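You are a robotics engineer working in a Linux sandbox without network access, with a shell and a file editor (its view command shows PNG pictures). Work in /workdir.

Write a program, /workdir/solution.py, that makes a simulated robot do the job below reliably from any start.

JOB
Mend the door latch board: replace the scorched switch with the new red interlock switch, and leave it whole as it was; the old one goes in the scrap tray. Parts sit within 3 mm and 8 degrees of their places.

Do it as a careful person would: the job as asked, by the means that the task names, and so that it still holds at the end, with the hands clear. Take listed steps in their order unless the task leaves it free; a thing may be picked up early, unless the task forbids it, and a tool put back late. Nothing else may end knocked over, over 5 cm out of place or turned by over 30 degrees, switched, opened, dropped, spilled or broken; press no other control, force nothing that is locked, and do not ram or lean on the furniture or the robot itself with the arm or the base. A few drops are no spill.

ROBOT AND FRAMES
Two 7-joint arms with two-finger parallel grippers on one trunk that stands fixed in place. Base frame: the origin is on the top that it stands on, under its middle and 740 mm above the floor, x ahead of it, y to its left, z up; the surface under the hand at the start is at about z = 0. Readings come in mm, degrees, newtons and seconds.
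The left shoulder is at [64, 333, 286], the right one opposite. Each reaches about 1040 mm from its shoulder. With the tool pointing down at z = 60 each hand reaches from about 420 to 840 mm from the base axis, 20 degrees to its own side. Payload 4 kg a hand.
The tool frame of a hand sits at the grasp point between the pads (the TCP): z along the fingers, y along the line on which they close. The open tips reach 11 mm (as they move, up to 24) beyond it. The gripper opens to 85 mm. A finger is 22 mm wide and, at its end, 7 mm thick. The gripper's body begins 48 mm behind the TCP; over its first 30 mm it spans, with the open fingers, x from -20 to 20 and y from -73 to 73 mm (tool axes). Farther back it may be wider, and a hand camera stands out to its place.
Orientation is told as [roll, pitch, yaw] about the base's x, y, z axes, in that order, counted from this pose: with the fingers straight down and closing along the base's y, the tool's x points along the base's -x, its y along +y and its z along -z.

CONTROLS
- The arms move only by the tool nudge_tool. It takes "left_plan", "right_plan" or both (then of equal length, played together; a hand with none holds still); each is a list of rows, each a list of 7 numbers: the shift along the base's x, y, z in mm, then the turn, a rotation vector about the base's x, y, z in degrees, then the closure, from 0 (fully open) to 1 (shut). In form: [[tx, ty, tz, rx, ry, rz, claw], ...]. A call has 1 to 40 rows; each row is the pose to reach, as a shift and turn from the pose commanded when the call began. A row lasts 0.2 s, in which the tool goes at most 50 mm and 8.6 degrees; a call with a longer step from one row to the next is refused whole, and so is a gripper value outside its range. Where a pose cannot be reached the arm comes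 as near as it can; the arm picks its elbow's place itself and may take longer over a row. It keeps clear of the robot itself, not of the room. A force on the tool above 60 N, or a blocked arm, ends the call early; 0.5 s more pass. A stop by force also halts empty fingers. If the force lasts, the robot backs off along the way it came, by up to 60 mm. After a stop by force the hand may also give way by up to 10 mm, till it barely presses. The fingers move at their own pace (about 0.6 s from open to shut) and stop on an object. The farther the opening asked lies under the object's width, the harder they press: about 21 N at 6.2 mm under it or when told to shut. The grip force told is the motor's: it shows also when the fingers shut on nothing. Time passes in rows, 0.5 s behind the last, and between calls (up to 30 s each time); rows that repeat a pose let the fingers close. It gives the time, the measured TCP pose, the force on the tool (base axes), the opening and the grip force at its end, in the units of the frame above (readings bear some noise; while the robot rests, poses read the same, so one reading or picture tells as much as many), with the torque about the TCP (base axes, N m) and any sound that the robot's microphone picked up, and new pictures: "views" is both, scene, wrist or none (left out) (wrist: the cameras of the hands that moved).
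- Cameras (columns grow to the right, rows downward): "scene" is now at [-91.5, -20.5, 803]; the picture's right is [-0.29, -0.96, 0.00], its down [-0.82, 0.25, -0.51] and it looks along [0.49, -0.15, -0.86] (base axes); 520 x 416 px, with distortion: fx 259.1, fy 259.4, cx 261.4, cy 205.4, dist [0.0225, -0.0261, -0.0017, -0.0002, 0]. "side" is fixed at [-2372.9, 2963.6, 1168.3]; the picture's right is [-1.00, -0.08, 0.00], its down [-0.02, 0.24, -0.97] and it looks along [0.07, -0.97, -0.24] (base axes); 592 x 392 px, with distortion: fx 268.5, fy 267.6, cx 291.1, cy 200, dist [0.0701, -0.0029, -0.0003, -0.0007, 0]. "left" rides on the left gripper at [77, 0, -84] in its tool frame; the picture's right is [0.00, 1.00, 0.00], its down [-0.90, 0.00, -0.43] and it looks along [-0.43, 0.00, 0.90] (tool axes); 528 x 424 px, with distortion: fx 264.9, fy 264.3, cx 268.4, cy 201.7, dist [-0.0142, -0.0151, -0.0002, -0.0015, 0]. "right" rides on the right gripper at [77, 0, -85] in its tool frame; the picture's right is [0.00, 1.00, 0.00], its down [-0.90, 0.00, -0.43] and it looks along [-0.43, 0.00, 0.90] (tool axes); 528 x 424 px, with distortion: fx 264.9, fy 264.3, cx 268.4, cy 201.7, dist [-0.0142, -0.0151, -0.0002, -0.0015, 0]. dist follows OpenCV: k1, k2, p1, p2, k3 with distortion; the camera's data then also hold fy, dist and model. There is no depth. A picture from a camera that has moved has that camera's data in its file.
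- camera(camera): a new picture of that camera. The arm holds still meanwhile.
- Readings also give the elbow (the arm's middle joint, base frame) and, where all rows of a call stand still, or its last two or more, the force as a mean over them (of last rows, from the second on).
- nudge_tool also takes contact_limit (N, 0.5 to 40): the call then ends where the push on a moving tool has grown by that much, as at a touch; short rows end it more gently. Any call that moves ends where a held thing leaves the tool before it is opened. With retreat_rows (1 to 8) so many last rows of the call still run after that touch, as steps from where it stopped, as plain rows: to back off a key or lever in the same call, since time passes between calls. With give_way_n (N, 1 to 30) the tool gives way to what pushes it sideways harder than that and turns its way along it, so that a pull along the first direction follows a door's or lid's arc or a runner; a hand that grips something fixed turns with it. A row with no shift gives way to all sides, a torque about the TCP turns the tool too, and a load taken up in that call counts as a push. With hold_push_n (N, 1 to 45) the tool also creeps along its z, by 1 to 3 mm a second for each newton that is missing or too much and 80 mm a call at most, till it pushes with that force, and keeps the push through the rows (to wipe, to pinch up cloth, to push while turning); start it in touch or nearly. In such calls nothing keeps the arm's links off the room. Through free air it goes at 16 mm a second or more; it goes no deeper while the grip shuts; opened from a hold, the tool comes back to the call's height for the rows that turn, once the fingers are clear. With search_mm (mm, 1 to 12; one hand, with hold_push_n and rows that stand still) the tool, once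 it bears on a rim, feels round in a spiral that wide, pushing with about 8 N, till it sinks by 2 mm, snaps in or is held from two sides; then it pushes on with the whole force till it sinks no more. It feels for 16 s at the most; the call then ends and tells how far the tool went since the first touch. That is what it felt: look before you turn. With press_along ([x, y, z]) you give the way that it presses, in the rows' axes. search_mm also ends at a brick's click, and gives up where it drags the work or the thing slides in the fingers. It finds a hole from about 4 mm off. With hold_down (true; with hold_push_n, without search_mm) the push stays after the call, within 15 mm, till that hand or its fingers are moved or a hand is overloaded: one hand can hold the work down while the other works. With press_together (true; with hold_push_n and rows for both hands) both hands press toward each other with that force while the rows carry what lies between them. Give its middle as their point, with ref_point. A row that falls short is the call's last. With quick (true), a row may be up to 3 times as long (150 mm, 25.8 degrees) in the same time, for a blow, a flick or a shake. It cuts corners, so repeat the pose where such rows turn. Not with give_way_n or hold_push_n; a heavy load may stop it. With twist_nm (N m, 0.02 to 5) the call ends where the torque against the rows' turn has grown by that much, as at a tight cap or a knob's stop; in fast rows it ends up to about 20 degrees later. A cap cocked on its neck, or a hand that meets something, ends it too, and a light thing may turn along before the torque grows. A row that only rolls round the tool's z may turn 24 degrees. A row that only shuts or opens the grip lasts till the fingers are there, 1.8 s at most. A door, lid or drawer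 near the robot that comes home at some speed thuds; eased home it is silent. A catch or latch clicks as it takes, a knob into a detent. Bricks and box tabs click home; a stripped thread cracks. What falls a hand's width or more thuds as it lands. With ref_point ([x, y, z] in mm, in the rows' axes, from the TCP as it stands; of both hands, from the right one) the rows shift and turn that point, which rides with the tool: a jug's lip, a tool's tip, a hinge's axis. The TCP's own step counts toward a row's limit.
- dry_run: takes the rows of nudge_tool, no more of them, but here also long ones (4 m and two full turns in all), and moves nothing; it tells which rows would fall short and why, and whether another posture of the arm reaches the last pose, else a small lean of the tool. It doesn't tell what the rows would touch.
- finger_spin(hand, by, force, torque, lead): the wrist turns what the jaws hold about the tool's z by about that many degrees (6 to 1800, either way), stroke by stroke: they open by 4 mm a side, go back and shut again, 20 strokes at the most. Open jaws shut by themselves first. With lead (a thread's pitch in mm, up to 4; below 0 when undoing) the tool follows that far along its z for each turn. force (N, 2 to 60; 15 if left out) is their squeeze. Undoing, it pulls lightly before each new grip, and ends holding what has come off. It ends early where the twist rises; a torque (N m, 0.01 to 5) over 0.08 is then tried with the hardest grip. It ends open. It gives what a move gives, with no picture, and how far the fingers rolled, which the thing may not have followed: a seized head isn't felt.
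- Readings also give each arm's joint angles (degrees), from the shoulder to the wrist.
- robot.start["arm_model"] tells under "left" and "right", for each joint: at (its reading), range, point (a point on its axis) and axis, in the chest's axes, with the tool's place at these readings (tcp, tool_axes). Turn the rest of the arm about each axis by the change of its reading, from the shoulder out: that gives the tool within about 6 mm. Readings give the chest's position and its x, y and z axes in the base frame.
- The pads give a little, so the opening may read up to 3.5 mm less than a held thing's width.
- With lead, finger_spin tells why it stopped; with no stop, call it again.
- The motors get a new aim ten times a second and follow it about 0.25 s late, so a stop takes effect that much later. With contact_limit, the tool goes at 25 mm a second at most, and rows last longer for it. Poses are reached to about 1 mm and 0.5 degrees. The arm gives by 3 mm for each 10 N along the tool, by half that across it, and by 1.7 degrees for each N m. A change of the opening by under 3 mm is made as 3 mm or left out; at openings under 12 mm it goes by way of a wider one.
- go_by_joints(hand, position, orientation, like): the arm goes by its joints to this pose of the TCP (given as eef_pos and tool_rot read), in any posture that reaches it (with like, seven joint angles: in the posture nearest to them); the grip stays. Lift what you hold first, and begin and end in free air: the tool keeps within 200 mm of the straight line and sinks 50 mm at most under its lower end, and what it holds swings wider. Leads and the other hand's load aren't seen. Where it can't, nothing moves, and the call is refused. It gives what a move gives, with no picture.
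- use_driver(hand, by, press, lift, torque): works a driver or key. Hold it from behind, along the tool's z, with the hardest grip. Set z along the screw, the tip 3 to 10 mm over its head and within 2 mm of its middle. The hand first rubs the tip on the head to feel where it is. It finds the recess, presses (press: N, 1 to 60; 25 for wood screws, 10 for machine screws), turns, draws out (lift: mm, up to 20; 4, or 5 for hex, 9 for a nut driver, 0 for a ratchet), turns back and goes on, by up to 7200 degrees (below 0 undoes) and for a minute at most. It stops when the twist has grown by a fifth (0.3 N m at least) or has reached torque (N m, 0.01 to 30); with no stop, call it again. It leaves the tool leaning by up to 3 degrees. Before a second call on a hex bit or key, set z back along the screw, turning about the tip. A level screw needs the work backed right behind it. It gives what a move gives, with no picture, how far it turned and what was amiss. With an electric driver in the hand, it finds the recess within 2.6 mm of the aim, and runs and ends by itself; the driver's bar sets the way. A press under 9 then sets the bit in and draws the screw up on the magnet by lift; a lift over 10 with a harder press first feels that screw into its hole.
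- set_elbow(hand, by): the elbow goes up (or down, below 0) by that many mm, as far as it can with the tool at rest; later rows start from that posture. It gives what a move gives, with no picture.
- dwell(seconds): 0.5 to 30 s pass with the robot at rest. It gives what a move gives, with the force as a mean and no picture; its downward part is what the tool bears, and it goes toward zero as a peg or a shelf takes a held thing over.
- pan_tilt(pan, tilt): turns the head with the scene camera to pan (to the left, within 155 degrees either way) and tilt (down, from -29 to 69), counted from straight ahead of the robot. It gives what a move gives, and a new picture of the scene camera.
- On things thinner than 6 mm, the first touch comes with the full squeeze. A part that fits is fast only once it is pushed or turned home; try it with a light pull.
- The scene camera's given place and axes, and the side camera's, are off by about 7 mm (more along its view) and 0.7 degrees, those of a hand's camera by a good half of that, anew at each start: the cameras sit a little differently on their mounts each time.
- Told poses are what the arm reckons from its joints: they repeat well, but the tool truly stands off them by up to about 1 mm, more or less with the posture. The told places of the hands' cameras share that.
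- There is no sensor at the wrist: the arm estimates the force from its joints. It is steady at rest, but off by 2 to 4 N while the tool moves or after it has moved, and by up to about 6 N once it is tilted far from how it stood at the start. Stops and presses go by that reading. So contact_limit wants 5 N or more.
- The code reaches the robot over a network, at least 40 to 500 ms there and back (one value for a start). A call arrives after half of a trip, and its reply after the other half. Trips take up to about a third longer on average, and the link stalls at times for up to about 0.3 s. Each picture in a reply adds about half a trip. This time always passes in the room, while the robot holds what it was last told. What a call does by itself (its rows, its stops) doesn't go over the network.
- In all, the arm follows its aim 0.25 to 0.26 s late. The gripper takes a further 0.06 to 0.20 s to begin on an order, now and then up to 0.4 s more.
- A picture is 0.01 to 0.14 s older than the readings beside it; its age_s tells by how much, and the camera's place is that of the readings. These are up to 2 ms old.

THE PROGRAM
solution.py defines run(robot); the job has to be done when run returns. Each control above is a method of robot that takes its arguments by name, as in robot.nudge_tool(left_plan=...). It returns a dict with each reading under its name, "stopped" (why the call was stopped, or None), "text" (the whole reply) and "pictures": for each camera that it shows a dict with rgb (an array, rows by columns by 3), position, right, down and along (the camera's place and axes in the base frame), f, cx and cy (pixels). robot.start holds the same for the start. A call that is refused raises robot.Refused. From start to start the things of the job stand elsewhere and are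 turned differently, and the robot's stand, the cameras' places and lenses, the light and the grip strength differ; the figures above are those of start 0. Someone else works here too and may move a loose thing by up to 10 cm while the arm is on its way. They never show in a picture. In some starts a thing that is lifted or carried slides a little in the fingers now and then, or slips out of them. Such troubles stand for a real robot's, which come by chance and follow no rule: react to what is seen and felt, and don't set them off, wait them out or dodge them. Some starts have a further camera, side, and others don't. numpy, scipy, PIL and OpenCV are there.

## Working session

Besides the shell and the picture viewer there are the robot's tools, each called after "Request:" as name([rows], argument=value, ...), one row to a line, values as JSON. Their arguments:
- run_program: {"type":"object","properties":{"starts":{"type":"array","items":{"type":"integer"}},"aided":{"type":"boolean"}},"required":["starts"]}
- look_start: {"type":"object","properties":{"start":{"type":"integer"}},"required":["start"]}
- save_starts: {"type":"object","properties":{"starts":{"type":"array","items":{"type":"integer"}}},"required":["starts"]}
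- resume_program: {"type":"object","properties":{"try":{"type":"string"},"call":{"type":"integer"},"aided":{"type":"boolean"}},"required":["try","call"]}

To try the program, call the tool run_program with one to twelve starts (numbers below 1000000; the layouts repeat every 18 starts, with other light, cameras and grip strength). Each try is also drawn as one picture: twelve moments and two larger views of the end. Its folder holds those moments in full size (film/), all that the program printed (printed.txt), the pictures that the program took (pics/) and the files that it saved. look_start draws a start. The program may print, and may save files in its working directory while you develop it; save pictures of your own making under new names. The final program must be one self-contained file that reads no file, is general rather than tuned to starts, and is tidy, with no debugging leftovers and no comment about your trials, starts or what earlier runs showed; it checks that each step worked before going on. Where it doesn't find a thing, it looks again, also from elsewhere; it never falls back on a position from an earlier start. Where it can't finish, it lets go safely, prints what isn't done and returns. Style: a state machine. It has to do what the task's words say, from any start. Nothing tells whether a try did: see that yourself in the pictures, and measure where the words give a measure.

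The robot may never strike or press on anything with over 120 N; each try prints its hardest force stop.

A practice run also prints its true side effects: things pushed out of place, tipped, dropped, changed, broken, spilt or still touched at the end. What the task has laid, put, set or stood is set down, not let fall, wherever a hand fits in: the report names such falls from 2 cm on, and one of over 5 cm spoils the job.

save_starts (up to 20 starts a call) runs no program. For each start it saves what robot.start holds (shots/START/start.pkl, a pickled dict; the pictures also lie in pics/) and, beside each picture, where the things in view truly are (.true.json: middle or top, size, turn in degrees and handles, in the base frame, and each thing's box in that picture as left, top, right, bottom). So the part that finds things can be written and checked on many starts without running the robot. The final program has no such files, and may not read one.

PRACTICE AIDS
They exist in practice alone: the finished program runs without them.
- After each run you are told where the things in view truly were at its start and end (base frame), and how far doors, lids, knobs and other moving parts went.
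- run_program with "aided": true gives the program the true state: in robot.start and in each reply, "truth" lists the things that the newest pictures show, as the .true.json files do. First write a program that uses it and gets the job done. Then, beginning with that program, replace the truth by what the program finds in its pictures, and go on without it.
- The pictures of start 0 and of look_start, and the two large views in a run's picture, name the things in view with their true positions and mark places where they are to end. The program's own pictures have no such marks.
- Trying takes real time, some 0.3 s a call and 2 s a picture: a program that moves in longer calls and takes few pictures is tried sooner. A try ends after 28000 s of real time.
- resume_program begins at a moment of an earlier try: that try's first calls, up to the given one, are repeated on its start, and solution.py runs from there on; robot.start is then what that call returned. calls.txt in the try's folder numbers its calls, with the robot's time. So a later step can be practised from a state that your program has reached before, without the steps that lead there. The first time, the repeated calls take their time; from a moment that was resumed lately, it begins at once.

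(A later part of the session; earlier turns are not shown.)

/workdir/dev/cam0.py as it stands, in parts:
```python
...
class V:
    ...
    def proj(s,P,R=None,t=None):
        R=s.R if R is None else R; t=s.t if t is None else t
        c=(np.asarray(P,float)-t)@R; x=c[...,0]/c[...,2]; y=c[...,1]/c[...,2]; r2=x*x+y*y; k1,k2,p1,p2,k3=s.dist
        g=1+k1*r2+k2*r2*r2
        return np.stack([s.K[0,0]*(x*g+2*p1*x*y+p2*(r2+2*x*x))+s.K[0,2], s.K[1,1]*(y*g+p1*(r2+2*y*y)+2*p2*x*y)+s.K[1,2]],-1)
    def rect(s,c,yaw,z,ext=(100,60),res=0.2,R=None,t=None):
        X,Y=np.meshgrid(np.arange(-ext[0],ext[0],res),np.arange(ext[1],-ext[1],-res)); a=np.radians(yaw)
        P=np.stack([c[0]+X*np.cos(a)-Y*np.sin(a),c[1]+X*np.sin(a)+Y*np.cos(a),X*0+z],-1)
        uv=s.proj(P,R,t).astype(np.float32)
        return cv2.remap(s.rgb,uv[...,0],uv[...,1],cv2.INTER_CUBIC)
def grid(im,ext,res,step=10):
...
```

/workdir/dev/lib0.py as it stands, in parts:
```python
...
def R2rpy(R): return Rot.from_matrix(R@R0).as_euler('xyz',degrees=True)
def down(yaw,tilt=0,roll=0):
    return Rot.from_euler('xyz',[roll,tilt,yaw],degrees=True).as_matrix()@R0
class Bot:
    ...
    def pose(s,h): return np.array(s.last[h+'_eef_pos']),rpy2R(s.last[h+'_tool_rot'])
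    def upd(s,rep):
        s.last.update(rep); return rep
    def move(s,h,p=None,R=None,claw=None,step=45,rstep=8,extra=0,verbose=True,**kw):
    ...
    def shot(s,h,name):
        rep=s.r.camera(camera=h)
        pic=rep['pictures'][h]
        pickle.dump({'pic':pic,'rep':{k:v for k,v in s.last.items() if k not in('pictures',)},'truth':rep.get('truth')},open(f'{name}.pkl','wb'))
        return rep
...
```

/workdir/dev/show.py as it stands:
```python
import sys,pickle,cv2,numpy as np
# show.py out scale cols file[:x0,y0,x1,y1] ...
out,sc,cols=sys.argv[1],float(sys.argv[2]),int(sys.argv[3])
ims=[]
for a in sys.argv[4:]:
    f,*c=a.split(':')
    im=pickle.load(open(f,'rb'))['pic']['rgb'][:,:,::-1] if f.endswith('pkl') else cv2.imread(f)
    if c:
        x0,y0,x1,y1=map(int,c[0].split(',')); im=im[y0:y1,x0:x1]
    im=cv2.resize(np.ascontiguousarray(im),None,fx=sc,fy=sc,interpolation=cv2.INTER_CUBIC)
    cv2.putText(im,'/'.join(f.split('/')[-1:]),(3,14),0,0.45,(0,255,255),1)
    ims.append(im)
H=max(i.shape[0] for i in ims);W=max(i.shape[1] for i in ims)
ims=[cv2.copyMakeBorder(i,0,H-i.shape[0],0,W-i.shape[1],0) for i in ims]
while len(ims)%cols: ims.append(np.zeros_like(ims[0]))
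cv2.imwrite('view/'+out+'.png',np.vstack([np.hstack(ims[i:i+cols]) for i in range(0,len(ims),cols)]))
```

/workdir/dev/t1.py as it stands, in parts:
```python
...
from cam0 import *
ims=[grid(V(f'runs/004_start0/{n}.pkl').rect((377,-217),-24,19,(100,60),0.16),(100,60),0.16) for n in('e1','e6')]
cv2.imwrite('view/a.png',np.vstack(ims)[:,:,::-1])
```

```bash
cd /workdir && head -16 runs/006_start0/printed.txt | cut -c1-120
```

```text
[ 377.8 -214.7   45.3]
(0, 0) 5 from [0.7  0.64 9.2 ] to [ 0.28  0.35 -0.1 ] [0.4, 0.1, 1.6] stopped in row 12 (right hand): the force on the t
(0.5, 0) 5 from [0.27 0.12 9.6 ] to [0.1  0.26 0.  ] [1.1, 0.4, 0.9] stopped in row 12 (right hand): the force on the to
(-0.5, 0) 5 from [-0.52  0.43  9.7 ] to [-0.47  0.56  0.  ] [2.1, -0.2, 1.3] stopped in row 12 (right hand): the force o
(1, 0) 0 from [0.81 0.14 9.9 ] to [ 0.24  0.44 -0.2 ] [-0.4, 2.0, 1.3] stopped in row 12 (right hand): the force on the 
(-1, 0) 0 from [-1.08 -0.04  9.7 ] to [-0.51  0.65 -0.1 ] [2.1, 1.6, 1.5] stopped in row 12 (right hand): the force on t
(0, 1) 5 from [0.21 0.75 9.3 ] to [ 0.25  0.66 -0.2 ] [0.4, -0.1, -0.6] stopped in row 12 (right hand): the force on the
(0, -1) 0 from [-0.05 -1.12  9.2 ] to [ 0.18 -0.9   6.9 ] [1.6, -0.3, -0.2] stopped in row 4 (right hand): the force on 
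(1.5, 0) 5 from [ 2.08 -0.5   9.7 ] to [ 2.44 -0.56  6.9 ] [1.4, 0.2, 1.5] stopped in row 5 (right hand): the force on t
(-1.5, 0) 1 from [-1.34  0.06  9.1 ] to [-1.6   0.16  6.8 ] [0.9, 0.7, 0.1] stopped in row 6 (right hand): the force on 
(0, 1.5) 5 from [-0.2   1.44  9.7 ] to [-0.13  1.04 -0.2 ] [-1.3, -1.8, 2.9] stopped in row 12 (right hand): the force o
(0, -1.5) 0 from [-0.03 -1.66  9.  ] to [ 0.19 -1.67  6.8 ] [0.3, 0.0, 0.0] stopped in row 6 (right hand): the force on 
(2, 0) 5 from [2.47 0.11 9.3 ] to [2.43 0.2  6.8 ] [-0.7, -1.7, 0.7] stopped in row 6 (right hand): the force on the too
(0, 2) 5 from [-0.09  1.93  8.6 ] to [-0.23  0.77 -0.2 ] [-0.3, -0.7, 1.9] stopped in row 12 (right hand): the force on 
(0, 0) 0 from [-0.05 -0.13  9.6 ] to [0.1  0.26 0.  ] [0.5, 0.4, 0.0] stopped in row 12 (right hand): the force on the t
time: 168.7
```

```bash
cd /workdir && cat > dev/kin0.py <<'E'
class Kin:
    def __init__(s,start,h):
        m=start['arm_model'][h]; C=np.array(start['chest axes']).T; o=np.array(start['chest position'])
        s.at=np.array(m['at']); s.lim=np.array(m['range']); s.P=np.array(m['point'])@C.T+o
        s.A=np.array(m['axis'])@C.T; s.A/=np.linalg.norm(s.A,axis=1)[:,None]
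        s.tcp=C@np.array(m['tcp'])+o; s.R=Rot.from_matrix(C@np.array(m['tool_axes']).T).as_matrix()
    def fk(s,q):
        Rs=Rot.from_rotvec(s.A*(np.array(q)-s.at)[:,None],degrees=True).as_matrix()
        R=np.eye(3); t=np.zeros(3); P=[];A=[]
        for i in range(7):
            P.append(R@s.P[i]+t); A.append(R@s.A[i])
            t=t+R@(s.P[i]-Rs[i]@s.P[i]); R=R@Rs[i]
        return R@s.tcp+t,R@s.R,np.array(P),np.array(A)
    def ik(s,p,R,q3=0):
        w=np.array(p)-R[:,2]*309.5; d=w-[*s.P[0][:2],s.P[1][2]]; L=np.linalg.norm(d)
        c=(L*L-420.8**2-314.3**2)/(2*420.8*314.3)
        if abs(c)>1: return None
        q4=np.degrees(np.arccos(c)); q2=90-np.degrees(np.arcsin(d[2]/L))-np.degrees(np.arctan2(314.3*np.sin(np.radians(q4)),420.8+314.3*c))
        q=np.array([np.degrees(np.arctan2(d[1],d[0]))*s.A[0][2],q2,0,q4,0,180-q2-q4,0.])
        _,R1,_,A=s.fk(q); q[6]=np.degrees(np.arctan2(np.cross(R1[:,0],R[:,0])@A[6],R1[:,0]@R[:,0]))
        for it in range(40):
            q[2]+=np.clip(q3-q[2],-12,12)
            p1,R1,P,A=s.fk(q); e=np.r_[p-p1,300*Rot.from_matrix(R@R1.T).as_rotvec()]
            if np.abs(e).max()<0.3 and q[2]==q3: return (q+180)%360-180
            J=np.vstack([np.cross(A,p1-P).T,300*A.T]); J[:,2]=0
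            dq=np.degrees(np.linalg.solve(J.T@J+np.eye(7)*30,J.T@e)); q+=dq*min(1,20/max(np.abs(dq).max(),1e-9))
        return None
E
cat dev/lib0.py dev/kin0.py > solution.py; cat >> solution.py <<'E'
def run(robot):
    b=Bot(robot); K={h:Kin(robot.start,h) for h in('left','right')}
    def gj(h,p,R,q3=0,q=None):
        if q is None: q=K[h].ik(np.array(p,float),R,q3)
        else: p,R=K[h].fk(q)[:2]
        t=b.last['time']
        try:
            r=b.upd(robot.go_by_joints(hand=h,position=[float(x) for x in p],orientation=[float(x) for x in R2rpy(R)],like=[float(x) for x in q]))
            print('gj',h,np.round(p),np.round(q),'->',r[h+'_eef_pos'],r[h+'_tool_rot'],r[h+'_joint angles'],'dt %.1f'%(r['time']-t),r['stopped'],r[h+'_contact_force'])
            return r
        except robot.Refused as e: print('refused',h,np.round(p),np.round(q),e)
    b.move('left',[429,514,420]); b.move('right',[376,10,420])
    r=gj('left',None,None,q=[-20,-20,0,90,0,110,90]); print(r['text'])
    gj('right',[300,-100,400],down(0+100)); b.shot('right','m0')
    gj('right',[250,-50,400],down(180)); b.shot('right','m1')
    gj('right',[250,-50,200],down(180,-20)); b.shot('right','m2')
    gj('right',[200,200,300],down(225)); b.shot('right','m3')
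    gj('right',[200,200,150],down(225)); b.shot('right','m4')
    for q3 in(0,-25,25):
        gj('right',[28,164,150],down(221),q3); b.shot('right','m5')
    for yaw in (131,221,311):
      for q3 in (-25,):
        gj('right',[28,164,150],down(yaw),q3); b.shot('right',f'm6_{yaw}')
        print(robot.dry_run(right_plan=[[0,0,-105,0,0,0,0]])['text'])
    gj('right',[73,113,150],down(221),-25);print(robot.dry_run(right_plan=[[0,0,-85,0,0,0,0]])['text'])
    gj('right',[-17,215,150],down(221),-25);print(robot.dry_run(right_plan=[[0,0,-85,0,0,0,0]])['text'])
    gj('right',[187,200,150],down(154),0)
    gj('right',[187,351,150],down(154),0);print(robot.dry_run(right_plan=[[0,0,-125,0,0,0,0]])['text']); b.shot('right','m7')
    print(robot.pan_tilt(pan=20,tilt=60)['text'])
E
```

```text
(no output)
```

Request:
run_program(starts=[13])

```text
start 13: the program ran to its end; ended at 84 s after 37 calls; force stops 0; side effects: none; picture: runs/007_start13/film.png
truly, at the start (base frame, mm): latch board middle [28.0, 164.0, 24.0], turned -49.0 degrees; red interlock switch middle [187.0, 351.0, 5.0], turned -26.0 degrees; keeper bar middle [28.0, 164.0, 34.0], turned -49.0 degrees; retainer cap middle [-17.0, 215.0, 47.0], turned -49.0 degrees; retainer cap middle [72.0, 112.0, 47.0], turned -49.0 degrees; scrap top [238.0, 36.0, 4.0], turned -23.0 degrees; leaflet middle [487.0, 220.0, 133.0], turned -97.0 degrees; scrap tray middle [238.0, 36.0, 12.0], turned -23.0 degrees
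truly, at the end (base frame, mm): latch board middle [28.0, 164.0, 24.0], turned -49.0 degrees; grey monitor switch middle [6.0, 196.0, 24.0], turned -49.0 degrees; red interlock switch middle [187.0, 351.0, 5.0], turned -26.0 degrees; keeper bar middle [28.0, 164.0, 34.0], turned -49.0 degrees; retainer cap middle [-17.0, 215.0, 47.0], turned -49.0 degrees; retainer cap middle [72.0, 112.0, 47.0], turned -49.0 degrees; scorched switch middle [32.0, 166.0, 24.0], turned -49.0 degrees; scrap top [238.0, 36.0, 4.0], turned -23.0 degrees; scrap tray middle [238.0, 36.0, 12.0], turned -23.0 degrees; leaflet middle [487.0, 220.0, 133.0], turned -97.0 degrees
 -2.6, -1.6]
gj right [ 28 164 150] [ 94.  34.   0.  90.   0.  56. -53.] -> [27.8, 164.3, 150.2] [0.0, 0.1, -138.9] [92.9, 33.8, -1.1, 90.1, 0.9, 56.0, -53.3] dt 2.6 None [0.5, -2.1, -1.2]
gj right [ 28 164 150] [ 78.  37. -25.  89.  17.  58. -67.] -> [28.4, 163.5, 149.8] [0.1, -0.2, -138.9] [78.6, 36.5, -24.0, 89.3, 16.5, 58.0, -66.2] dt 2.5 None [0.8, -2.1, -0.9]
gj right [ 28 164 150] [109.  35.  25.  91. -17.  58. -38.] -> [27.7, 164.5, 149.8] [0.1, 0.1, -139.0] [108.9, 35.0, 24.3, 90.7, -16.1, 57.7, -38.9] dt 3.6 None [-0.4, -2.0, -1.6]
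gj right [ 28 164 150] [  78.   37.  -25.   89.   17.   58. -157.] -> [27.8, 163.8, 149.8] [0.0, 0.1, 130.9] [79.7, 36.2, -22.4, 89.4, 15.5, 57.6, -155.7] dt 7.3 None [0.8, -3.3, -0.9]
every row is in reach
gj right [ 28 164 150] [ 78.  37. -25.  89.  17.  58. -67.] -> [28.3, 163.8, 149.8] [0.2, 0.0, -139.3] [78.4, 36.6, -24.6, 89.4, 17.1, 57.9, -67.2] dt 6.2 None [-1.2, -2.1, 2.5]
every row is in reach
gj right [ 28 164 150] [ 78.  37. -25.  89.  17.  58.  23.] -> [28.3, 164.2, 150.0] [-0.1, 0.0, -49.3] [77.7, 36.7, -25.5, 89.4, 17.6, 58.0, 22.4] dt 6.3 None [0.4, 0.3, -1.2]
every row is in reach
gj right [ 73 113 150] [ 71.  31. -25. 100.  16.  53. -62.] -> [72.9, 113.0, 149.5] [-0.1, 0.0, -139.0] [72.2, 30.4, -23.3, 100.2, 14.6, 52.2, -60.6] dt 6.0 None [-0.5, -1.8, -1.1]
every row is in reach
refused right [-17 215 150] [ 84.  43. -25.  77.  19.  64. -71.] it found no way there; nothing moved
every row is in reach
gj right [187 200 150] [  76.   40.    0.   79.    0.   62. -102.] -> [187.0, 199.8, 149.7] [0.1, -0.2, 153.8] [76.4, 39.8, 0.3, 78.8, -0.4, 61.6, -102.1] dt 4.2 None [0.2, -2.6, 0.5]
refused right [187 351 150] [  79.   64.    0.   28.    0.   88. -105.] it found no way there; nothing moved
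every row is in reach
time: 83.4
left_eef_pos: [203.0, 379.9, 478.7]
left_tool_rot: [0.1, 0.3, 110.1]
left_contact_force: [1.2, 0.1, 0.0]
left_moment: [-0.13, 0.31, 0.12]
left_opening: 85.3
left_gripper_force: 0.2
left_joint angles: [-16.8, -20.0, 1.7, 90.1, 0.3, 109.9, 88.4]
left_elbow: [-78.9, 293.1, 681.0]
right_eef_pos: [186.9, 199.8, 149.7]
right_tool_rot: [0.1, -0.1, 153.9]
right_contact_force: [0.2, -2.6, 0.8]
right_moment: [0.42, -0.02, -0.19]
right_opening: 85.3
right_gripper_force: 0.1
right_joint angles: [76.4, 39.7, 0.3, 78.8, -0.4, 61.5, -102.1]
right_elbow: [128.0, -70.1, 609.1]
chest position: [0.0, 0.1, 285.5]
chest axes: [[1.0, 0.0, 0.0], [0.0, 1.0, 0.0], [0.0, 0.0, 1.0]]
head pan, tilt: [20.1, 60.0]
```

```bash
cd /workdir && R=runs/007_start13; cat $R/printed.txt | cut -c1-330 | grep -v "^left_\|^right_\|^chest"; python3 dev/show.py a 1 3 $R/m0.pkl $R/m1.pkl $R/m2.pkl $R/m3.pkl $R/m4.pkl $R/m5.pkl $R/m6_131.pkl $R/m6_311.pkl $R/m7.pkl
```

```text
move left [429. 514. 420.] -> [428.8, 513.9, 419.6] [0.1, 0.0, 0.0] F [0.7, -0.6, -0.8] M [0.0, 0.2, 0.11] op 85.3 0.0 None t 1.1
move right [376.  10. 420.] -> [376.0, 10.5, 419.7] [0.1, -0.1, -0.1] F [-1.1, -0.8, -2.6] M [0.1, -0.18, -0.06] op 85.3 0.0 None t 2.3
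gj left [203. 381. 479.] [-20 -20   0  90   0 110  90] -> [202.9, 379.9, 478.8] [0.0, 0.3, 110.1] [-16.9, -20.1, 1.7, 90.2, 0.3, 109.9, 88.5] dt 12.7 None [1.1, 0.1, 0.0]
time: 15.0
head pan, tilt: [30.4, 68.8]
gj right [ 300 -100  400] [  44.    2.    0.   87.    0.   91. -124.] -> [300.5, -100.4, 400.0] [-0.1, -0.2, 100.3] [49.9, 2.1, 6.9, 87.3, -0.4, 90.4, -122.7] dt 13.9 None [2.4, -2.7, -0.7]
gj right [250 -50 400] [ 56.   3.   0.  86.   0.  91. -56.] -> [250.0, -49.9, 400.2] [0.3, -0.1, 179.8] [53.1, 3.6, -2.9, 85.7, 0.3, 91.0, -56.1] dt 4.9 None [1.6, -2.0, -2.0]
gj right [250 -50 200] [ 43.  22.   0. 105. -15.  69. -36.] -> [249.6, -49.7, 200.0] [-0.1, -20.2, -179.9] [41.9, 21.6, -1.7, 104.8, -14.2, 69.0, -36.6] dt 2.5 None [0.7, -2.0, -0.8]
gj right [200 200 300] [ 75.  34.   0.  61.   0.  85. -30.] -> [199.8, 199.8, 300.0] [0.1, 0.0, -135.3] [74.0, 34.0, -2.3, 60.7, 1.3, 85.4, -31.2] dt 3.4 None [-0.7, -0.5, -2.1]
gj right [200 200 150] [ 75.  40.   0.  78.   0.  62. -30.] -> [199.9, 199.9, 149.9] [0.0, 0.0, -134.8] [74.5, 40.1, -1.1, 78.0, 0.9, 61.9, -30.6] dt 2.6 None [-1.1, -2.6, -1.6]
gj right [ 28 164 150] [ 94.  34.   0.  90.   0.  56. -53.] -> [27.8, 164.3, 150.2] [0.0, 0.1, -138.9] [92.9, 33.8, -1.1, 90.1, 0.9, 56.0, -53.3] dt 2.6 None [0.5, -2.1, -1.2]
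gj right [ 28 164 150] [ 78.  37. -25.  89.  17.  58. -67.] -> [28.4, 163.5, 149.8] [0.1, -0.2, -138.9] [78.6, 36.5, -24.0, 89.3, 16.5, 58.0, -66.2] dt 2.5 None [0.8, -2.1, -0.9]
gj right [ 28 164 150] [109.  35.  25.  91. -17.  58. -38.] -> [27.7, 164.5, 149.8] [0.1, 0.1, -139.0] [108.9, 35.0, 24.3, 90.7, -16.1, 57.7, -38.9] dt 3.6 None [-0.4, -2.0, -1.6]
gj right [ 28 164 150] [  78.   37.  -25.   89.   17.   58. -157.] -> [27.8, 163.8, 149.8] [0.0, 0.1, 130.9] [79.7, 36.2, -22.4, 89.4, 15.5, 57.6, -155.7] dt 7.3 None [0.8, -3.3, -0.9]
every row is in reach
gj right [ 28 164 150] [ 78.  37. -25.  89.  17.  58. -67.] -> [28.3, 163.8, 149.8] [0.2, 0.0, -139.3] [78.4, 36.6, -24.6, 89.4, 17.1, 57.9, -67.2] dt 6.2 None [-1.2, -2.1, 2.5]
every row is in reach
gj right [ 28 164 150] [ 78.  37. -25.  89.  17.  58.  23.] -> [28.3, 164.2, 150.0] [-0.1, 0.0, -49.3] [77.7, 36.7, -25.5, 89.4, 17.6, 58.0, 22.4] dt 6.3 None [0.4, 0.3, -1.2]
every row is in reach
gj right [ 73 113 150] [ 71.  31. -25. 100.  16.  53. -62.] -> [72.9, 113.0, 149.5] [-0.1, 0.0, -139.0] [72.2, 30.4, -23.3, 100.2, 14.6, 52.2, -60.6] dt 6.0 None [-0.5, -1.8, -1.1]
every row is in reach
refused right [-17 215 150] [ 84.  43. -25.  77.  19.  64. -71.] it found no way there; nothing moved
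every row is in reach
gj right [187 200 150] [  76.   40.    0.   79.    0.   62. -102.] -> [187.0, 199.8, 149.7] [0.1, -0.2, 153.8] [76.4, 39.8, 0.3, 78.8, -0.4, 61.6, -102.1] dt 4.2 None [0.2, -2.6, 0.5]
refused right [187 351 150] [  79.   64.    0.   28.    0.   88. -105.] it found no way there; nothing moved
every row is in reach
time: 83.4
head pan, tilt: [20.1, 60.0]
```

View /workdir/view/a.png

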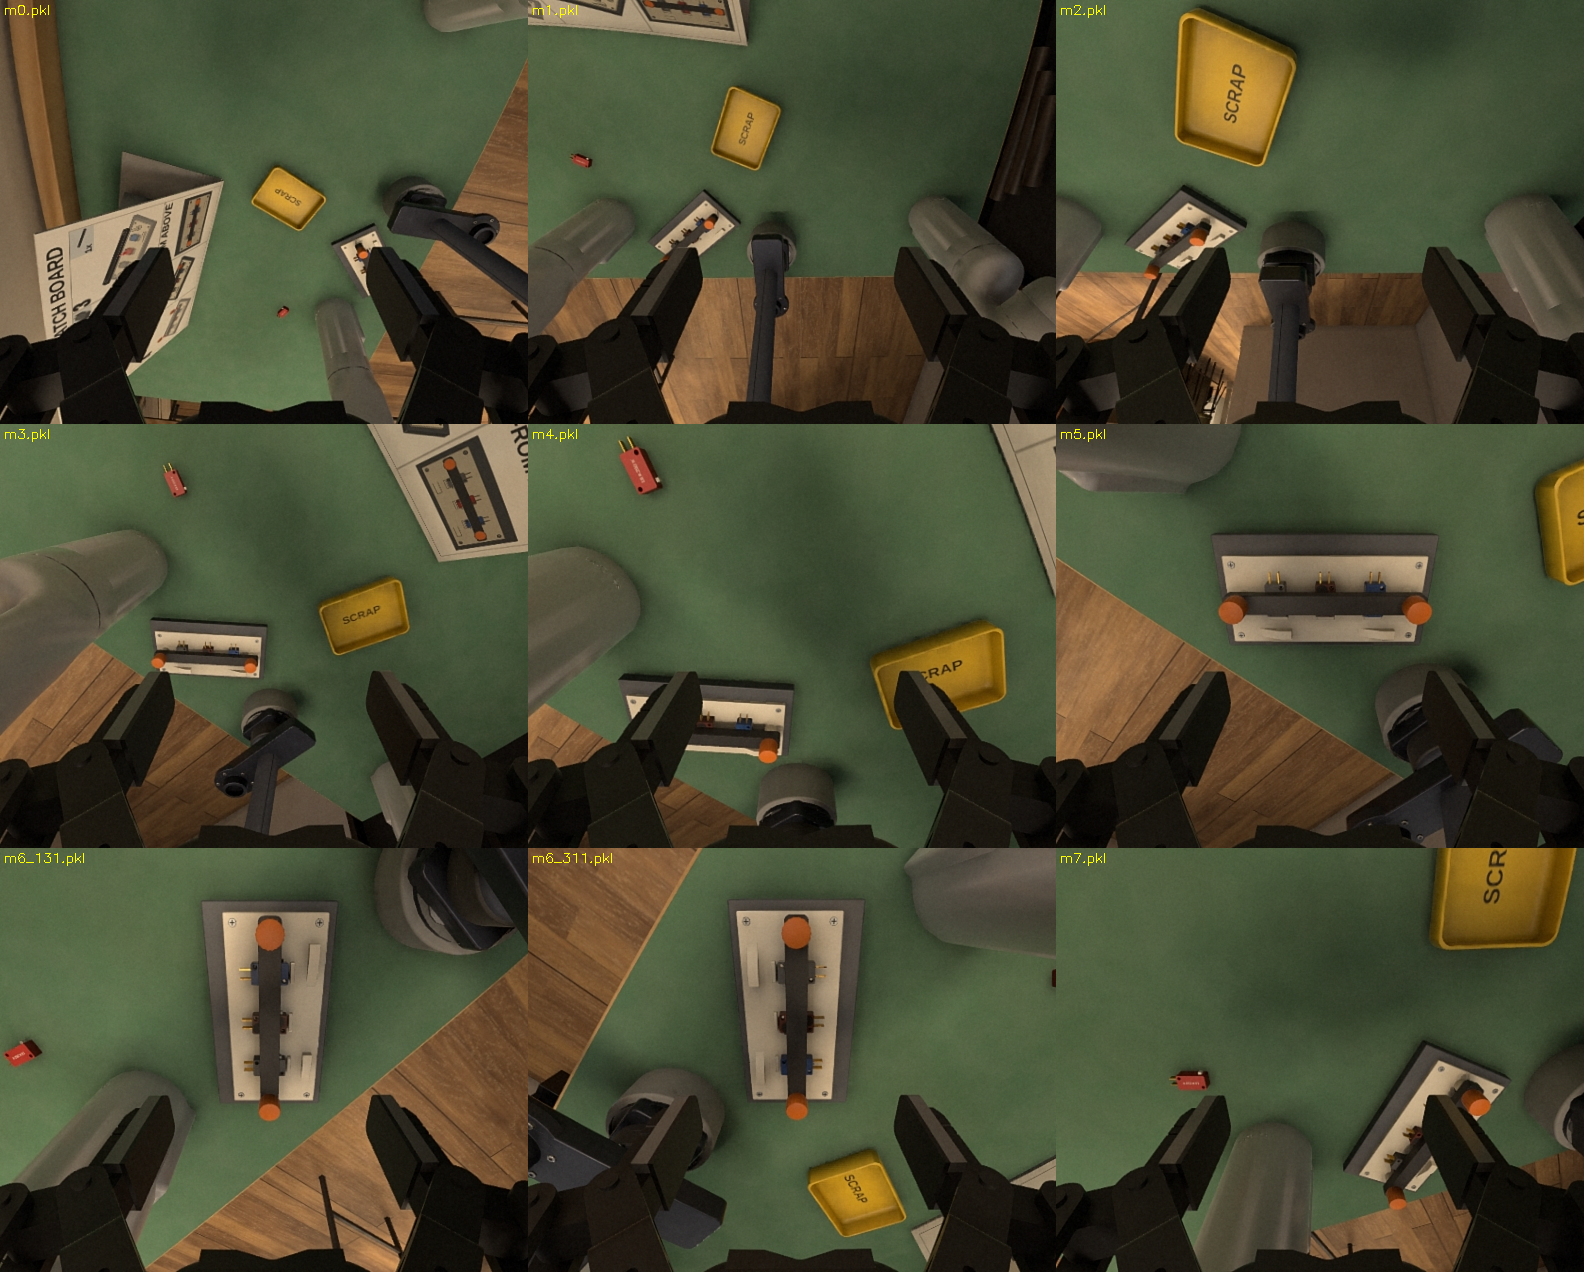

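```bash
cd /workdir; ls -l --time-style=full-iso runs/007_start13 | head -20; cat dev/lib0.py dev/kin0.py > solution.py; cat >> solution.py <<'E'
import re
def run(robot):
    b=Bot(robot); K={h:Kin(robot.start,h) for h in('left','right')}
    def gj(h,p,R,q3=0,q=None):
        if q is None: q=K[h].ik(np.array(p,float),R,q3)
        else: p,R=K[h].fk(q)[:2]
        try:
            r=b.upd(robot.go_by_joints(hand=h,position=[float(x) for x in p],orientation=[float(x) for x in R2rpy(R)],like=[float(x) for x in q]))
            print('gj',h,np.round(p),np.round(q),'->',r[h+'_joint angles'])
        except robot.Refused as e: print('refused',h,np.round(p),np.round(q),e)
    def mv(h,p,R):
        q=K[h].ik(np.array(p,float),R,0); r=b.move(h,p,R,verbose=False); print('mv',p,np.round(q),'->',r[h+'_joint angles'],r[h+'_eef_pos'],r['stopped'],r['time'])
    b.move('left',[429,514,420]); b.move('right',[376,10,420])
    gj('left',None,None,q=[-75,-10,0,85,0,105,90])
    gj('right',[250,100,200],down(200))
    for p,yaw in [([300,-100,200],200),([300,-100,200],140),([300,-100,200],100),([330,-300,200],100),([330,-300,60],100),([330,-300,200],180),([250,100,200],200),([250,100,200],260),([250,100,200],320),([250,100,200],350),([250,100,200],290),([250,100,200],240)]:
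        mv('right',p,down(yaw))
    def probe(tgt,frm,z,yaw):
        p,R=b.pose('right'); tgt=np.array(tgt,float); u=np.array([np.cos(np.radians(frm)),np.sin(np.radians(frm))])
        dy=(yaw-240+180)%360-180
        rows=[[0,0,0,0,0,dy,0.65],[*(tgt+230*u-p[:2]),0,0,0,dy,.65]]
        ds=list(range(230,60,-5))
        rows+=[[*(tgt+d*u-p[:2]),z-p[2],0,0,dy,.65] for d in ds]
        t=robot.dry_run(right_plan=[[float(x) for x in r] for r in rows])['text']
        m=re.search(r'row (\d+)',t); k=int(m.group(1)) if m and 'short' in t else None
        print(tgt,frm,z,yaw,'rel',(yaw-frm)%360,'first blocked d=',ds[k-3] if k and k>2 else k, t[t.find('('):][:110])
    b.move('right',claw=.65,extra=3)
    for z in (30,70,150):
        for rel in (180,90,270,0,45):
            probe([60,330],-50,z,-50+rel)
    for z in (30,150):
        for rel in (180,270,0):
            probe([0,0],0,z,rel)
        for rel in (180,90,270):
            probe([0,0],70,z,70+rel)
    r=robot.pan_tilt(pan=0,tilt=60)
E
```

```text
total 7780
-rw-r--r-- 1 agent agent     684 1970-01-01 00:00:00.000000000 +0000 calls.txt
drwxr-xr-x 2 agent agent    4096 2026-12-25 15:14:29.608701979 +0000 film
-rw-r--r-- 1 agent agent 1172376 1970-01-01 00:00:00.000000000 +0000 film.png
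-rw-r--r-- 1 agent agent  675836 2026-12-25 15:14:08.196090091 +0000 m0.pkl
-rw-r--r-- 1 agent agent  675832 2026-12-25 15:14:09.648772586 +0000 m1.pkl
-rw-r--r-- 1 agent agent  675842 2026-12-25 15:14:10.689389206 +0000 m2.pkl
-rw-r--r-- 1 agent agent  675838 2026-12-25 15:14:11.944815377 +0000 m3.pkl
-rw-r--r-- 1 agent agent  675835 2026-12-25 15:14:12.902327704 +0000 m4.pkl
-rw-r--r-- 1 agent agent  675837 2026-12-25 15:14:16.125004526 +0000 m5.pkl
-rw-r--r-- 1 agent agent  675836 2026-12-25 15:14:18.350494362 +0000 m6_131.pkl
-rw-r--r-- 1 agent agent  675835 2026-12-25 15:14:20.231085604 +0000 m6_221.pkl
-rw-r--r-- 1 agent agent  675833 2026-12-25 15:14:22.136380154 +0000 m6_311.pkl
-rw-r--r-- 1 agent agent  675833 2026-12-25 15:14:25.280811769 +0000 m7.pkl
drwxr-xr-x 2 agent agent    4096 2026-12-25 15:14:25.849191456 +0000 pics
-rw-r--r-- 1 agent agent    4532 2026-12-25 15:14:25.852701799 +0000 printed.txt
-rw-r--r-- 1 agent agent    5466 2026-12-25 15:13:59.853400329 +0000 solution.py
```

Request:
run_program(starts=[13])

```text
start 13: the program ran to its end; ended at 64 s after 45 calls; force stops 0; side effects: none; picture: runs/008_start13/film.png
truly, at the start (base frame, mm): latch board middle [28.0, 164.0, 24.0], turned -49.0 degrees; red interlock switch middle [187.0, 351.0, 5.0], turned -26.0 degrees; keeper bar middle [28.0, 164.0, 34.0], turned -49.0 degrees; retainer cap middle [-17.0, 215.0, 47.0], turned -49.0 degrees; retainer cap middle [72.0, 112.0, 47.0], turned -49.0 degrees; scrap top [238.0, 36.0, 4.0], turned -23.0 degrees; leaflet middle [487.0, 220.0, 133.0], turned -97.0 degrees; scrap tray middle [238.0, 36.0, 12.0], turned -23.0 degrees
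truly, at the end (base frame, mm): latch board middle [28.0, 164.0, 24.0], turned -49.0 degrees; grey monitor switch middle [6.0, 196.0, 24.0], turned -49.0 degrees; red interlock switch middle [187.0, 351.0, 5.0], turned -26.0 degrees; blue sensing switch middle [58.0, 135.0, 24.0], turned -49.0 degrees; keeper bar middle [28.0, 164.0, 34.0], turned -49.0 degrees; retainer cap middle [-17.0, 215.0, 47.0], turned -49.0 degrees; retainer cap middle [72.0, 112.0, 47.0], turned -49.0 degrees; scorched switch middle [32.0, 166.0, 24.0], turned -49.0 degrees; scrap top [238.0, 36.0, 4.0], turned -23.0 degrees; scrap tray middle [238.0, 36.0, 12.0], turned -23.0 degrees; leaflet middle [487.0, 220.0, 133.0], turned -97.0 degrees
lear posture reaches the last 
[ 60. 330.] -50 150 130 rel 180 first blocked d= 110 (row 27: the arm would meet the other arm; short by 6.0 mm and 0.0 degrees; no clear posture reaches the last 
[ 60. 330.] -50 150 40 rel 90 first blocked d= 120 (row 25: the arm would meet the other arm; short by 3.0 mm and 0.0 degrees; no clear posture reaches the last 
[ 60. 330.] -50 150 220 rel 270 first blocked d= 120 (row 25: the arm would meet the other arm; short by 3.0 mm and 0.0 degrees; no clear posture reaches the last 
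[ 60. 330.] -50 150 -50 rel 0 first blocked d= 155 (row 18: the arm would meet the other arm; short by 3.0 mm and 0.0 degrees; no clear posture reaches the last 
[ 60. 330.] -50 150 -5 rel 45 first blocked d= 130 (row 23: the arm would meet the other arm; short by 7.0 mm and 0.0 degrees; no clear posture reaches the last 
[0. 0.] 0 30 180 rel 180 first blocked d= 65 (row 36: the arm would meet the robot's body; short by 4.0 mm and 0.0 degrees; no clear posture reaches the la
[0. 0.] 0 30 270 rel 270 first blocked d= 90 (row 31: the arm would meet the robot's body; short by 5.0 mm and 0.0 degrees; no clear posture reaches the la
[0. 0.] 0 30 0 rel 0 first blocked d= 100 (row 29: the arm would meet the robot's body; short by 8.0 mm and 0.0 degrees; no clear posture reaches the la
[0. 0.] 70 30 250 rel 180 first blocked d= 2 (row 2: the arm would meet the other arm; short by 23.0 mm and 0.0 degrees; no clear posture reaches the last 
[0. 0.] 70 30 160 rel 90 first blocked d= 2 (row 2: the arm would meet the other arm; short by 10.0 mm and 0.0 degrees; no clear posture reaches the last 
[0. 0.] 70 30 340 rel 270 first blocked d= 2 (row 2: the arm would meet the other arm; short by 5.0 mm and 0.0 degrees; no clear posture reaches the last p
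[0. 0.] 0 150 180 rel 180 first blocked d= None h
[0. 0.] 0 150 270 rel 270 first blocked d= None h
[0. 0.] 0 150 0 rel 0 first blocked d= 70 (row 35: the arm would meet the robot's body; short by 7.0 mm and 0.0 degrees; no clear posture reaches the la
[0. 0.] 70 150 250 rel 180 first blocked d= 2 (row 2: the arm would meet the other arm; short by 23.0 mm and 0.0 degrees; another posture of the arm reaches
[0. 0.] 70 150 160 rel 90 first blocked d= 2 (row 2: the arm would meet the other arm; short by 10.0 mm and 0.0 degrees; another posture of the arm reaches
[0. 0.] 70 150 340 rel 270 first blocked d= 2 (row 2: the arm would meet the other arm; short by 5.0 mm and 0.0 degrees; no clear posture reaches the last p
```

```bash
cd /workdir; R=runs/008_start13; cat $R/printed.txt | cut -c1-230 | head -20
```

```text
move left [429. 514. 420.] -> [429.0, 514.2, 420.1] [0.1, -0.1, 0.0] F [0.9, -0.5, -0.6] M [0.01, 0.22, 0.11] op 85.3 0.0 None t 1.1
move right [376.  10. 420.] -> [376.2, 10.0, 419.3] [0.1, 0.0, -0.1] F [-1.2, -0.8, -2.3] M [0.12, -0.19, -0.07] op 85.3 0.1 None t 2.3
gj left [121. 552. 472.] [-75 -10   0  85   0 105  90] -> [-76.5, -10.1, -1.0, 85.2, -0.4, 104.7, 90.2]
gj right [250 100 200] [ 66.  27.   0.  91.   0.  62. -46.] -> [66.6, 27.4, 0.8, 91.0, -0.4, 61.6, -45.6]
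mv [300, -100, 200] [ 44.  11.   0. 116.   0.  53. -24.] -> [46.8, 11.0, 4.0, 116.0, -1.0, 53.0, -22.5] [300.2, -100.0, 200.3] None 27.1
mv [300, -100, 200] [ 44.  11.   0. 116.   0.  53. -84.] -> [53.5, 10.9, 11.9, 116.4, -2.9, 52.9, -80.4] [299.9, -100.3, 199.6] None 29.5
mv [300, -100, 200] [  44.   11.    0.  116.    0.   53. -124.] -> [58.2, 11.0, 17.2, 116.3, -4.1, 53.1, -118.7] [300.3, -99.2, 200.2] None 31.3
mv [330, -300, 200] [  6.   4.   0. 125.   0.  51. -86.] -> [34.3, 3.3, 30.3, 125.7, -2.2, 51.7, -82.9] [329.7, -300.6, 200.0] None 33.1
mv [330, -300, 60] [  6.  25.   0. 137.   0.  18. -86.] -> [22.4, 25.2, 20.9, 138.1, -25.6, 20.2, -59.1] [329.7, -300.1, 60.1] None 34.9
mv [330, -300, 200] [  6.   4.   0. 125.   0.  51.  -6.] -> [18.7, 3.2, 13.8, 125.6, -1.5, 51.1, -3.7] [330.4, -299.8, 199.9] None 37.9
mv [250, 100, 200] [ 66.  27.   0.  91.   0.  62. -46.] -> [61.1, 28.1, -7.5, 90.2, 4.1, 62.4, -50.0] [249.8, 100.6, 200.1] None 40.9
mv [250, 100, 200] [66. 27.  0. 91.  0. 62. 14.] -> [51.1, 29.3, -22.6, 90.7, 12.3, 62.3, 3.5] [249.9, 99.4, 200.0] None 43.3
mv [250, 100, 200] [66. 27.  0. 91.  0. 62. 74.] -> [42.0, 32.9, -37.8, 89.7, 21.3, 64.9, 55.5] [250.7, 100.2, 200.2] None 45.7
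mv [250, 100, 200] [ 66.  27.   0.  91.   0.  62. 104.] -> [37.8, 34.8, -45.5, 90.3, 26.5, 65.9, 80.9] [249.9, 99.5, 199.9] None 47.3
mv [250, 100, 200] [66. 27.  0. 91.  0. 62. 44.] -> [46.7, 30.9, -30.0, 90.1, 16.5, 63.5, 29.3] [249.7, 100.4, 200.2] None 49.7
mv [250, 100, 200] [66. 27.  0. 91.  0. 62. -6.] -> [54.4, 28.9, -17.5, 90.4, 9.3, 62.3, -14.1] [249.4, 100.4, 199.7] None 51.9
move right [249.4 100.4 199.7] -> [249.9, 99.8, 199.6] [-0.2, -0.2, -119.9] F [-2.0, -1.3, -1.7] M [0.14, -0.3, 0.02] op 30.4 0.0 None t 54.1
[ 60. 330.] -50 30 130 rel 180 first blocked d= 105 (row 28: the arm would meet the other arm; short by 4.0 mm and 0.0 degrees; no clear posture reaches the last 
[ 60. 330.] -50 30 40 rel 90 first blocked d= 115 (row 26: the arm would meet the robot's body; short by 6.0 mm and 0.0 degrees; no clear posture reaches the la
[ 60. 330.] -50 30 220 rel 270 first blocked d= 115 (row 26: the arm would meet the robot's body; short by 6.0 mm and 0.0 degrees; no clear posture reaches the la
```

```bash
cd /workdir && cat > dev/t2.py <<'E'
import sys; sys.path.insert(0,'dev')
from cam0 import *
from scipy.optimize import least_squares
files=[f'runs/002_start0/{n}.pkl' for n in('b0','b1','b2','b3','b4')]+[f'runs/004_start0/{n}.pkl' for n in('d0','e0','e1','e3','e4','e5','e6','old_up','bar_up')]
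vs=[V(f) for f in files]
for v in vs: v.g=cv2.GaussianBlur(v.rgb.astype(np.float32).mean(2),(0,0),0.7)
def cam(v,m): return v.R@Rot.from_rotvec(m[3:6],degrees=True).as_matrix(), v.t+v.R@m[:3]
def W(b,P):
    a=np.radians(b[2]); P=np.asarray(P,float)
    return np.stack([b[0]+P[...,0]*np.cos(a)-P[...,1]*np.sin(a),b[1]+P[...,0]*np.sin(a)+P[...,1]*np.cos(a),P[...,2]],-1)
def model(d):
    hx,y0,y1=d[:3]; P=[];N=[]
    for t in np.linspace(-.95,.95,50):
        P+=[[t*hx,y0,19],[t*hx,y1,19]];N+=[[0,-1,0],[0,1,0]]
    for t in np.linspace(.05,.95,25):
        P+=[[hx,y0+t*(y1-y0),19],[-hx,y0+t*(y1-y0),19]];N+=[[1,0,0],[-1,0,0]]
    S=[[sx*d[3],y,19+d[6]] for sx in(-1,1) for y in d[4:6]]
    return np.array(P),np.array(N,float),np.array(S)
def edges(v,R,t,P,N,reach):
    uv=v.proj(P,R,t); T=v.proj(P+np.cross([0,0,1],N)*.5,R,t)-uv; n=np.stack([T[:,1],-T[:,0]],1); n/=np.linalg.norm(n,axis=1)[:,None]
    n*=np.sign(((v.proj(P+N*.5,R,t)-uv)*n).sum(1))[:,None]
    s=np.arange(-reach-1,reach+1.01,.25); X=(uv[:,None]+s[None,:,None]*n[:,None]).astype(np.float32)
    pr=cv2.remap(v.g,X[...,0],X[...,1],cv2.INTER_CUBIC,borderMode=cv2.BORDER_REPLICATE)
    g=pr[:,:-4]-pr[:,4:]; s=s[2:-2]; k=np.clip(g.argmax(1),2,g.shape[1]-3); i=np.arange(len(P))
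    a,b,c=g[i,k-2],g[i,k],g[i,k+2]; off=s[k]+.5*np.clip(.5*(a-c)/np.minimum(a-2*b+c,-1e-6),-1,1)
    ok=(b>15)&(np.abs(off)<reach)&(uv[:,0]>3)&(uv[:,0]<524)&(uv[:,1]>3)&(uv[:,1]<420)
    return uv+off[:,None]*n,n,ok
def screw(v,R,t,b,S):
    r=.15; X,Y=np.meshgrid(np.arange(-35,36)*r,np.arange(-35,36)*r)
    uv=v.proj(W(b,np.stack([S[0]+X,S[1]+Y,X*0+S[2]],-1)),R,t).astype(np.float32)
    im=cv2.remap(v.g,uv[...,0],uv[...,1],cv2.INTER_CUBIC)
    x,y=X[20:-20,20:-20],Y[20:-20,20:-20]
    T=cv2.GaussianBlur(-(((abs(x)<.4)&(abs(y)<1.8))|((abs(y)<.4)&(abs(x)<1.8))).astype(np.float32),(0,0),2.5)
    m=cv2.matchTemplate(im,T,cv2.TM_CCOEFF_NORMED); j,i=np.unravel_index(m.argmax(),m.shape)
    if m.max()<.7 or min(i,j)<1 or max(i,j)>39: return None
    f=lambda a,b,c:.5*(a-c)/(a-2*b+c)
    return v.proj(W(b,S+[(i-20+f(*m[j,i-1:i+2]))*r,(j-20+f(*m[j-1:j+2,i]))*r,0]),R,t)
x=np.r_[np.zeros(6),377,-217,-24,82,-42,34,76,-36,28,0.3,0]; x[:3]=[0,-2,7]
x=np.r_[x,np.zeros(6*len(vs))]
def cv_(x,i): return cam(vs[i],x[:6]+x[17+6*i:23+6*i])
for reach in(14,8,4,2,2,2):
    P,N,S=model(x[9:]); obs=[]
    for i,v in enumerate(vs):
        R,t=cv_(x,i); e=edges(v,R,t,W(x[6:9],P),W([0,0,x[8]],N),reach)
        obs.append((e,[screw(v,R,t,x[6:9],s) for s in S] if reach<5 else [None]*4))
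    def res(x,detail=False):
        P,N,S=model(x[9:]); out=[];so=[]
        for i,(v,((u,n,ok),sc)) in enumerate(zip(vs,obs)):
            R,t=cv_(x,i); out.append((((v.proj(W(x[6:9],P),R,t)-u)*n).sum(1)+x[16])[ok])
            so+=[3*(v.proj(W(x[6:9],s),R,t)-o) for s,o in zip(S,sc) if o is not None]
        if detail: return out,so
        pr=[(x[9:17]-[82,-42,34,76,-36,28,.3,0])*(0.01 if reach<5 else 30),[(x[10]+x[11]+8)*30],(x[17:].reshape(-1,6)*[1,1,1,5,5,5]).ravel()*(.6 if reach<5 else 10)]
        return np.concatenate(out+so+pr)
    x=least_squares(res,x,loss='soft_l1',f_scale=.3,max_nfev=15).x
    o,so=res(x,True)
    print(reach,np.round(x[:17],2),'med',np.median(np.abs(np.concatenate(o))).round(3),len(so),np.round(np.sqrt(np.mean(np.square(so)))/3,3) if so else '')
print(np.round(x[17:].reshape(-1,6),2))
np.save('dev/x0.npy',x)
ims=[]
for i,z in((7,19),(7,29.3),(11,19),(11,29.3)):
    R,t=cv_(x,i); ims.append(grid(vs[i].rect(x[6:8],x[8],z,(100,30),0.125,R,t),(100,30),0.125))
cv2.imwrite('view/a.png',np.vstack(ims)[:,:,::-1])
E
time python3 dev/t2.py
```

```text
14 [ 3.0000e-02 -2.7400e+00  6.7800e+00  7.4000e-01 -2.6000e-01 -5.1000e-01
  3.7682e+02 -2.1796e+02 -2.4020e+01  8.1560e+01 -4.2300e+01  3.4010e+01
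  7.6000e+01 -3.6000e+01  2.8000e+01  3.0000e-01 -7.0000e-02] med 0.15 0 
8 [-3.7000e-01 -3.9600e+00  6.6500e+00  3.7000e-01 -1.8000e-01 -6.4000e-01
  3.7674e+02 -2.1843e+02 -2.3860e+01  8.1490e+01 -4.2160e+01  3.4160e+01
  7.6000e+01 -3.6000e+01  2.8000e+01  3.0000e-01  4.0000e-02] med 0.107 0 
4 [-5.2000e-01 -4.1700e+00  6.0800e+00  2.7000e-01 -1.4000e-01 -6.1000e-01
  3.7683e+02 -2.1843e+02 -2.3870e+01  8.1640e+01 -4.2170e+01  3.4160e+01
  7.4890e+01 -3.5460e+01  2.7440e+01  1.9800e+00  2.9000e-01] med 0.089 45 0.557
2 [-5.1000e-01 -4.2200e+00  6.3700e+00  2.8000e-01 -1.4000e-01 -6.3000e-01
  3.7673e+02 -2.1847e+02 -2.3840e+01  8.1460e+01 -4.2060e+01  3.4060e+01
  7.4730e+01 -3.5380e+01  2.7390e+01  1.9900e+00  3.2000e-01] med 0.089 46 0.611
2 [-5.1000e-01 -4.2100e+00  6.3500e+00  2.8000e-01 -1.3000e-01 -6.5000e-01
  3.7673e+02 -2.1846e+02 -2.3830e+01  8.1470e+01 -4.2070e+01  3.4070e+01
  7.4730e+01 -3.5390e+01  2.7400e+01  2.0100e+00  3.2000e-01] med 0.09 45 0.608
2 [-5.2000e-01 -4.2000e+00  6.3500e+00  2.8000e-01 -1.3000e-01 -6.5000e-01
  3.7673e+02 -2.1846e+02 -2.3820e+01  8.1470e+01 -4.2080e+01  3.4080e+01
  7.4730e+01 -3.5390e+01  2.7400e+01  2.0100e+00  3.1000e-01] med 0.091 45 0.609
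[[-0.12 -0.08  0.04 -0.01  0.04 -0.06]
 [-0.13 -0.12  0.23  0.02  0.09 -0.05]
 [-0.01  0.01 -0.36  0.02  0.02  0.01]
 [-0.02  0.02 -0.16 -0.06  0.07  0.03]
 [ 0.25 -0.23  0.01  0.03  0.02  0.03]
 [ 0.15 -0.08  0.19 -0.03 -0.05 -0.05]
 [-0.05 -0.05 -0.12 -0.07  0.    0.02]
 [ 0.07  0.16  0.02 -0.03 -0.03  0.01]
 [-0.16  0.3  -0.39  0.12  0.02 -0.05]
 [ 0.03  0.05  0.05  0.01 -0.03 -0.  ]
 [-0.21 -0.31  0.05 -0.1  -0.02  0.07]
 [ 0.1   0.25  0.23  0.09  0.02  0.04]
 [ 0.06  0.04  0.06 -0.05 -0.06 -0.03]
 [ 0.04  0.03  0.05  0.09 -0.09  0.03]]
real	0m7.043s
user	0m11.306s
sys	0m0.212s
```

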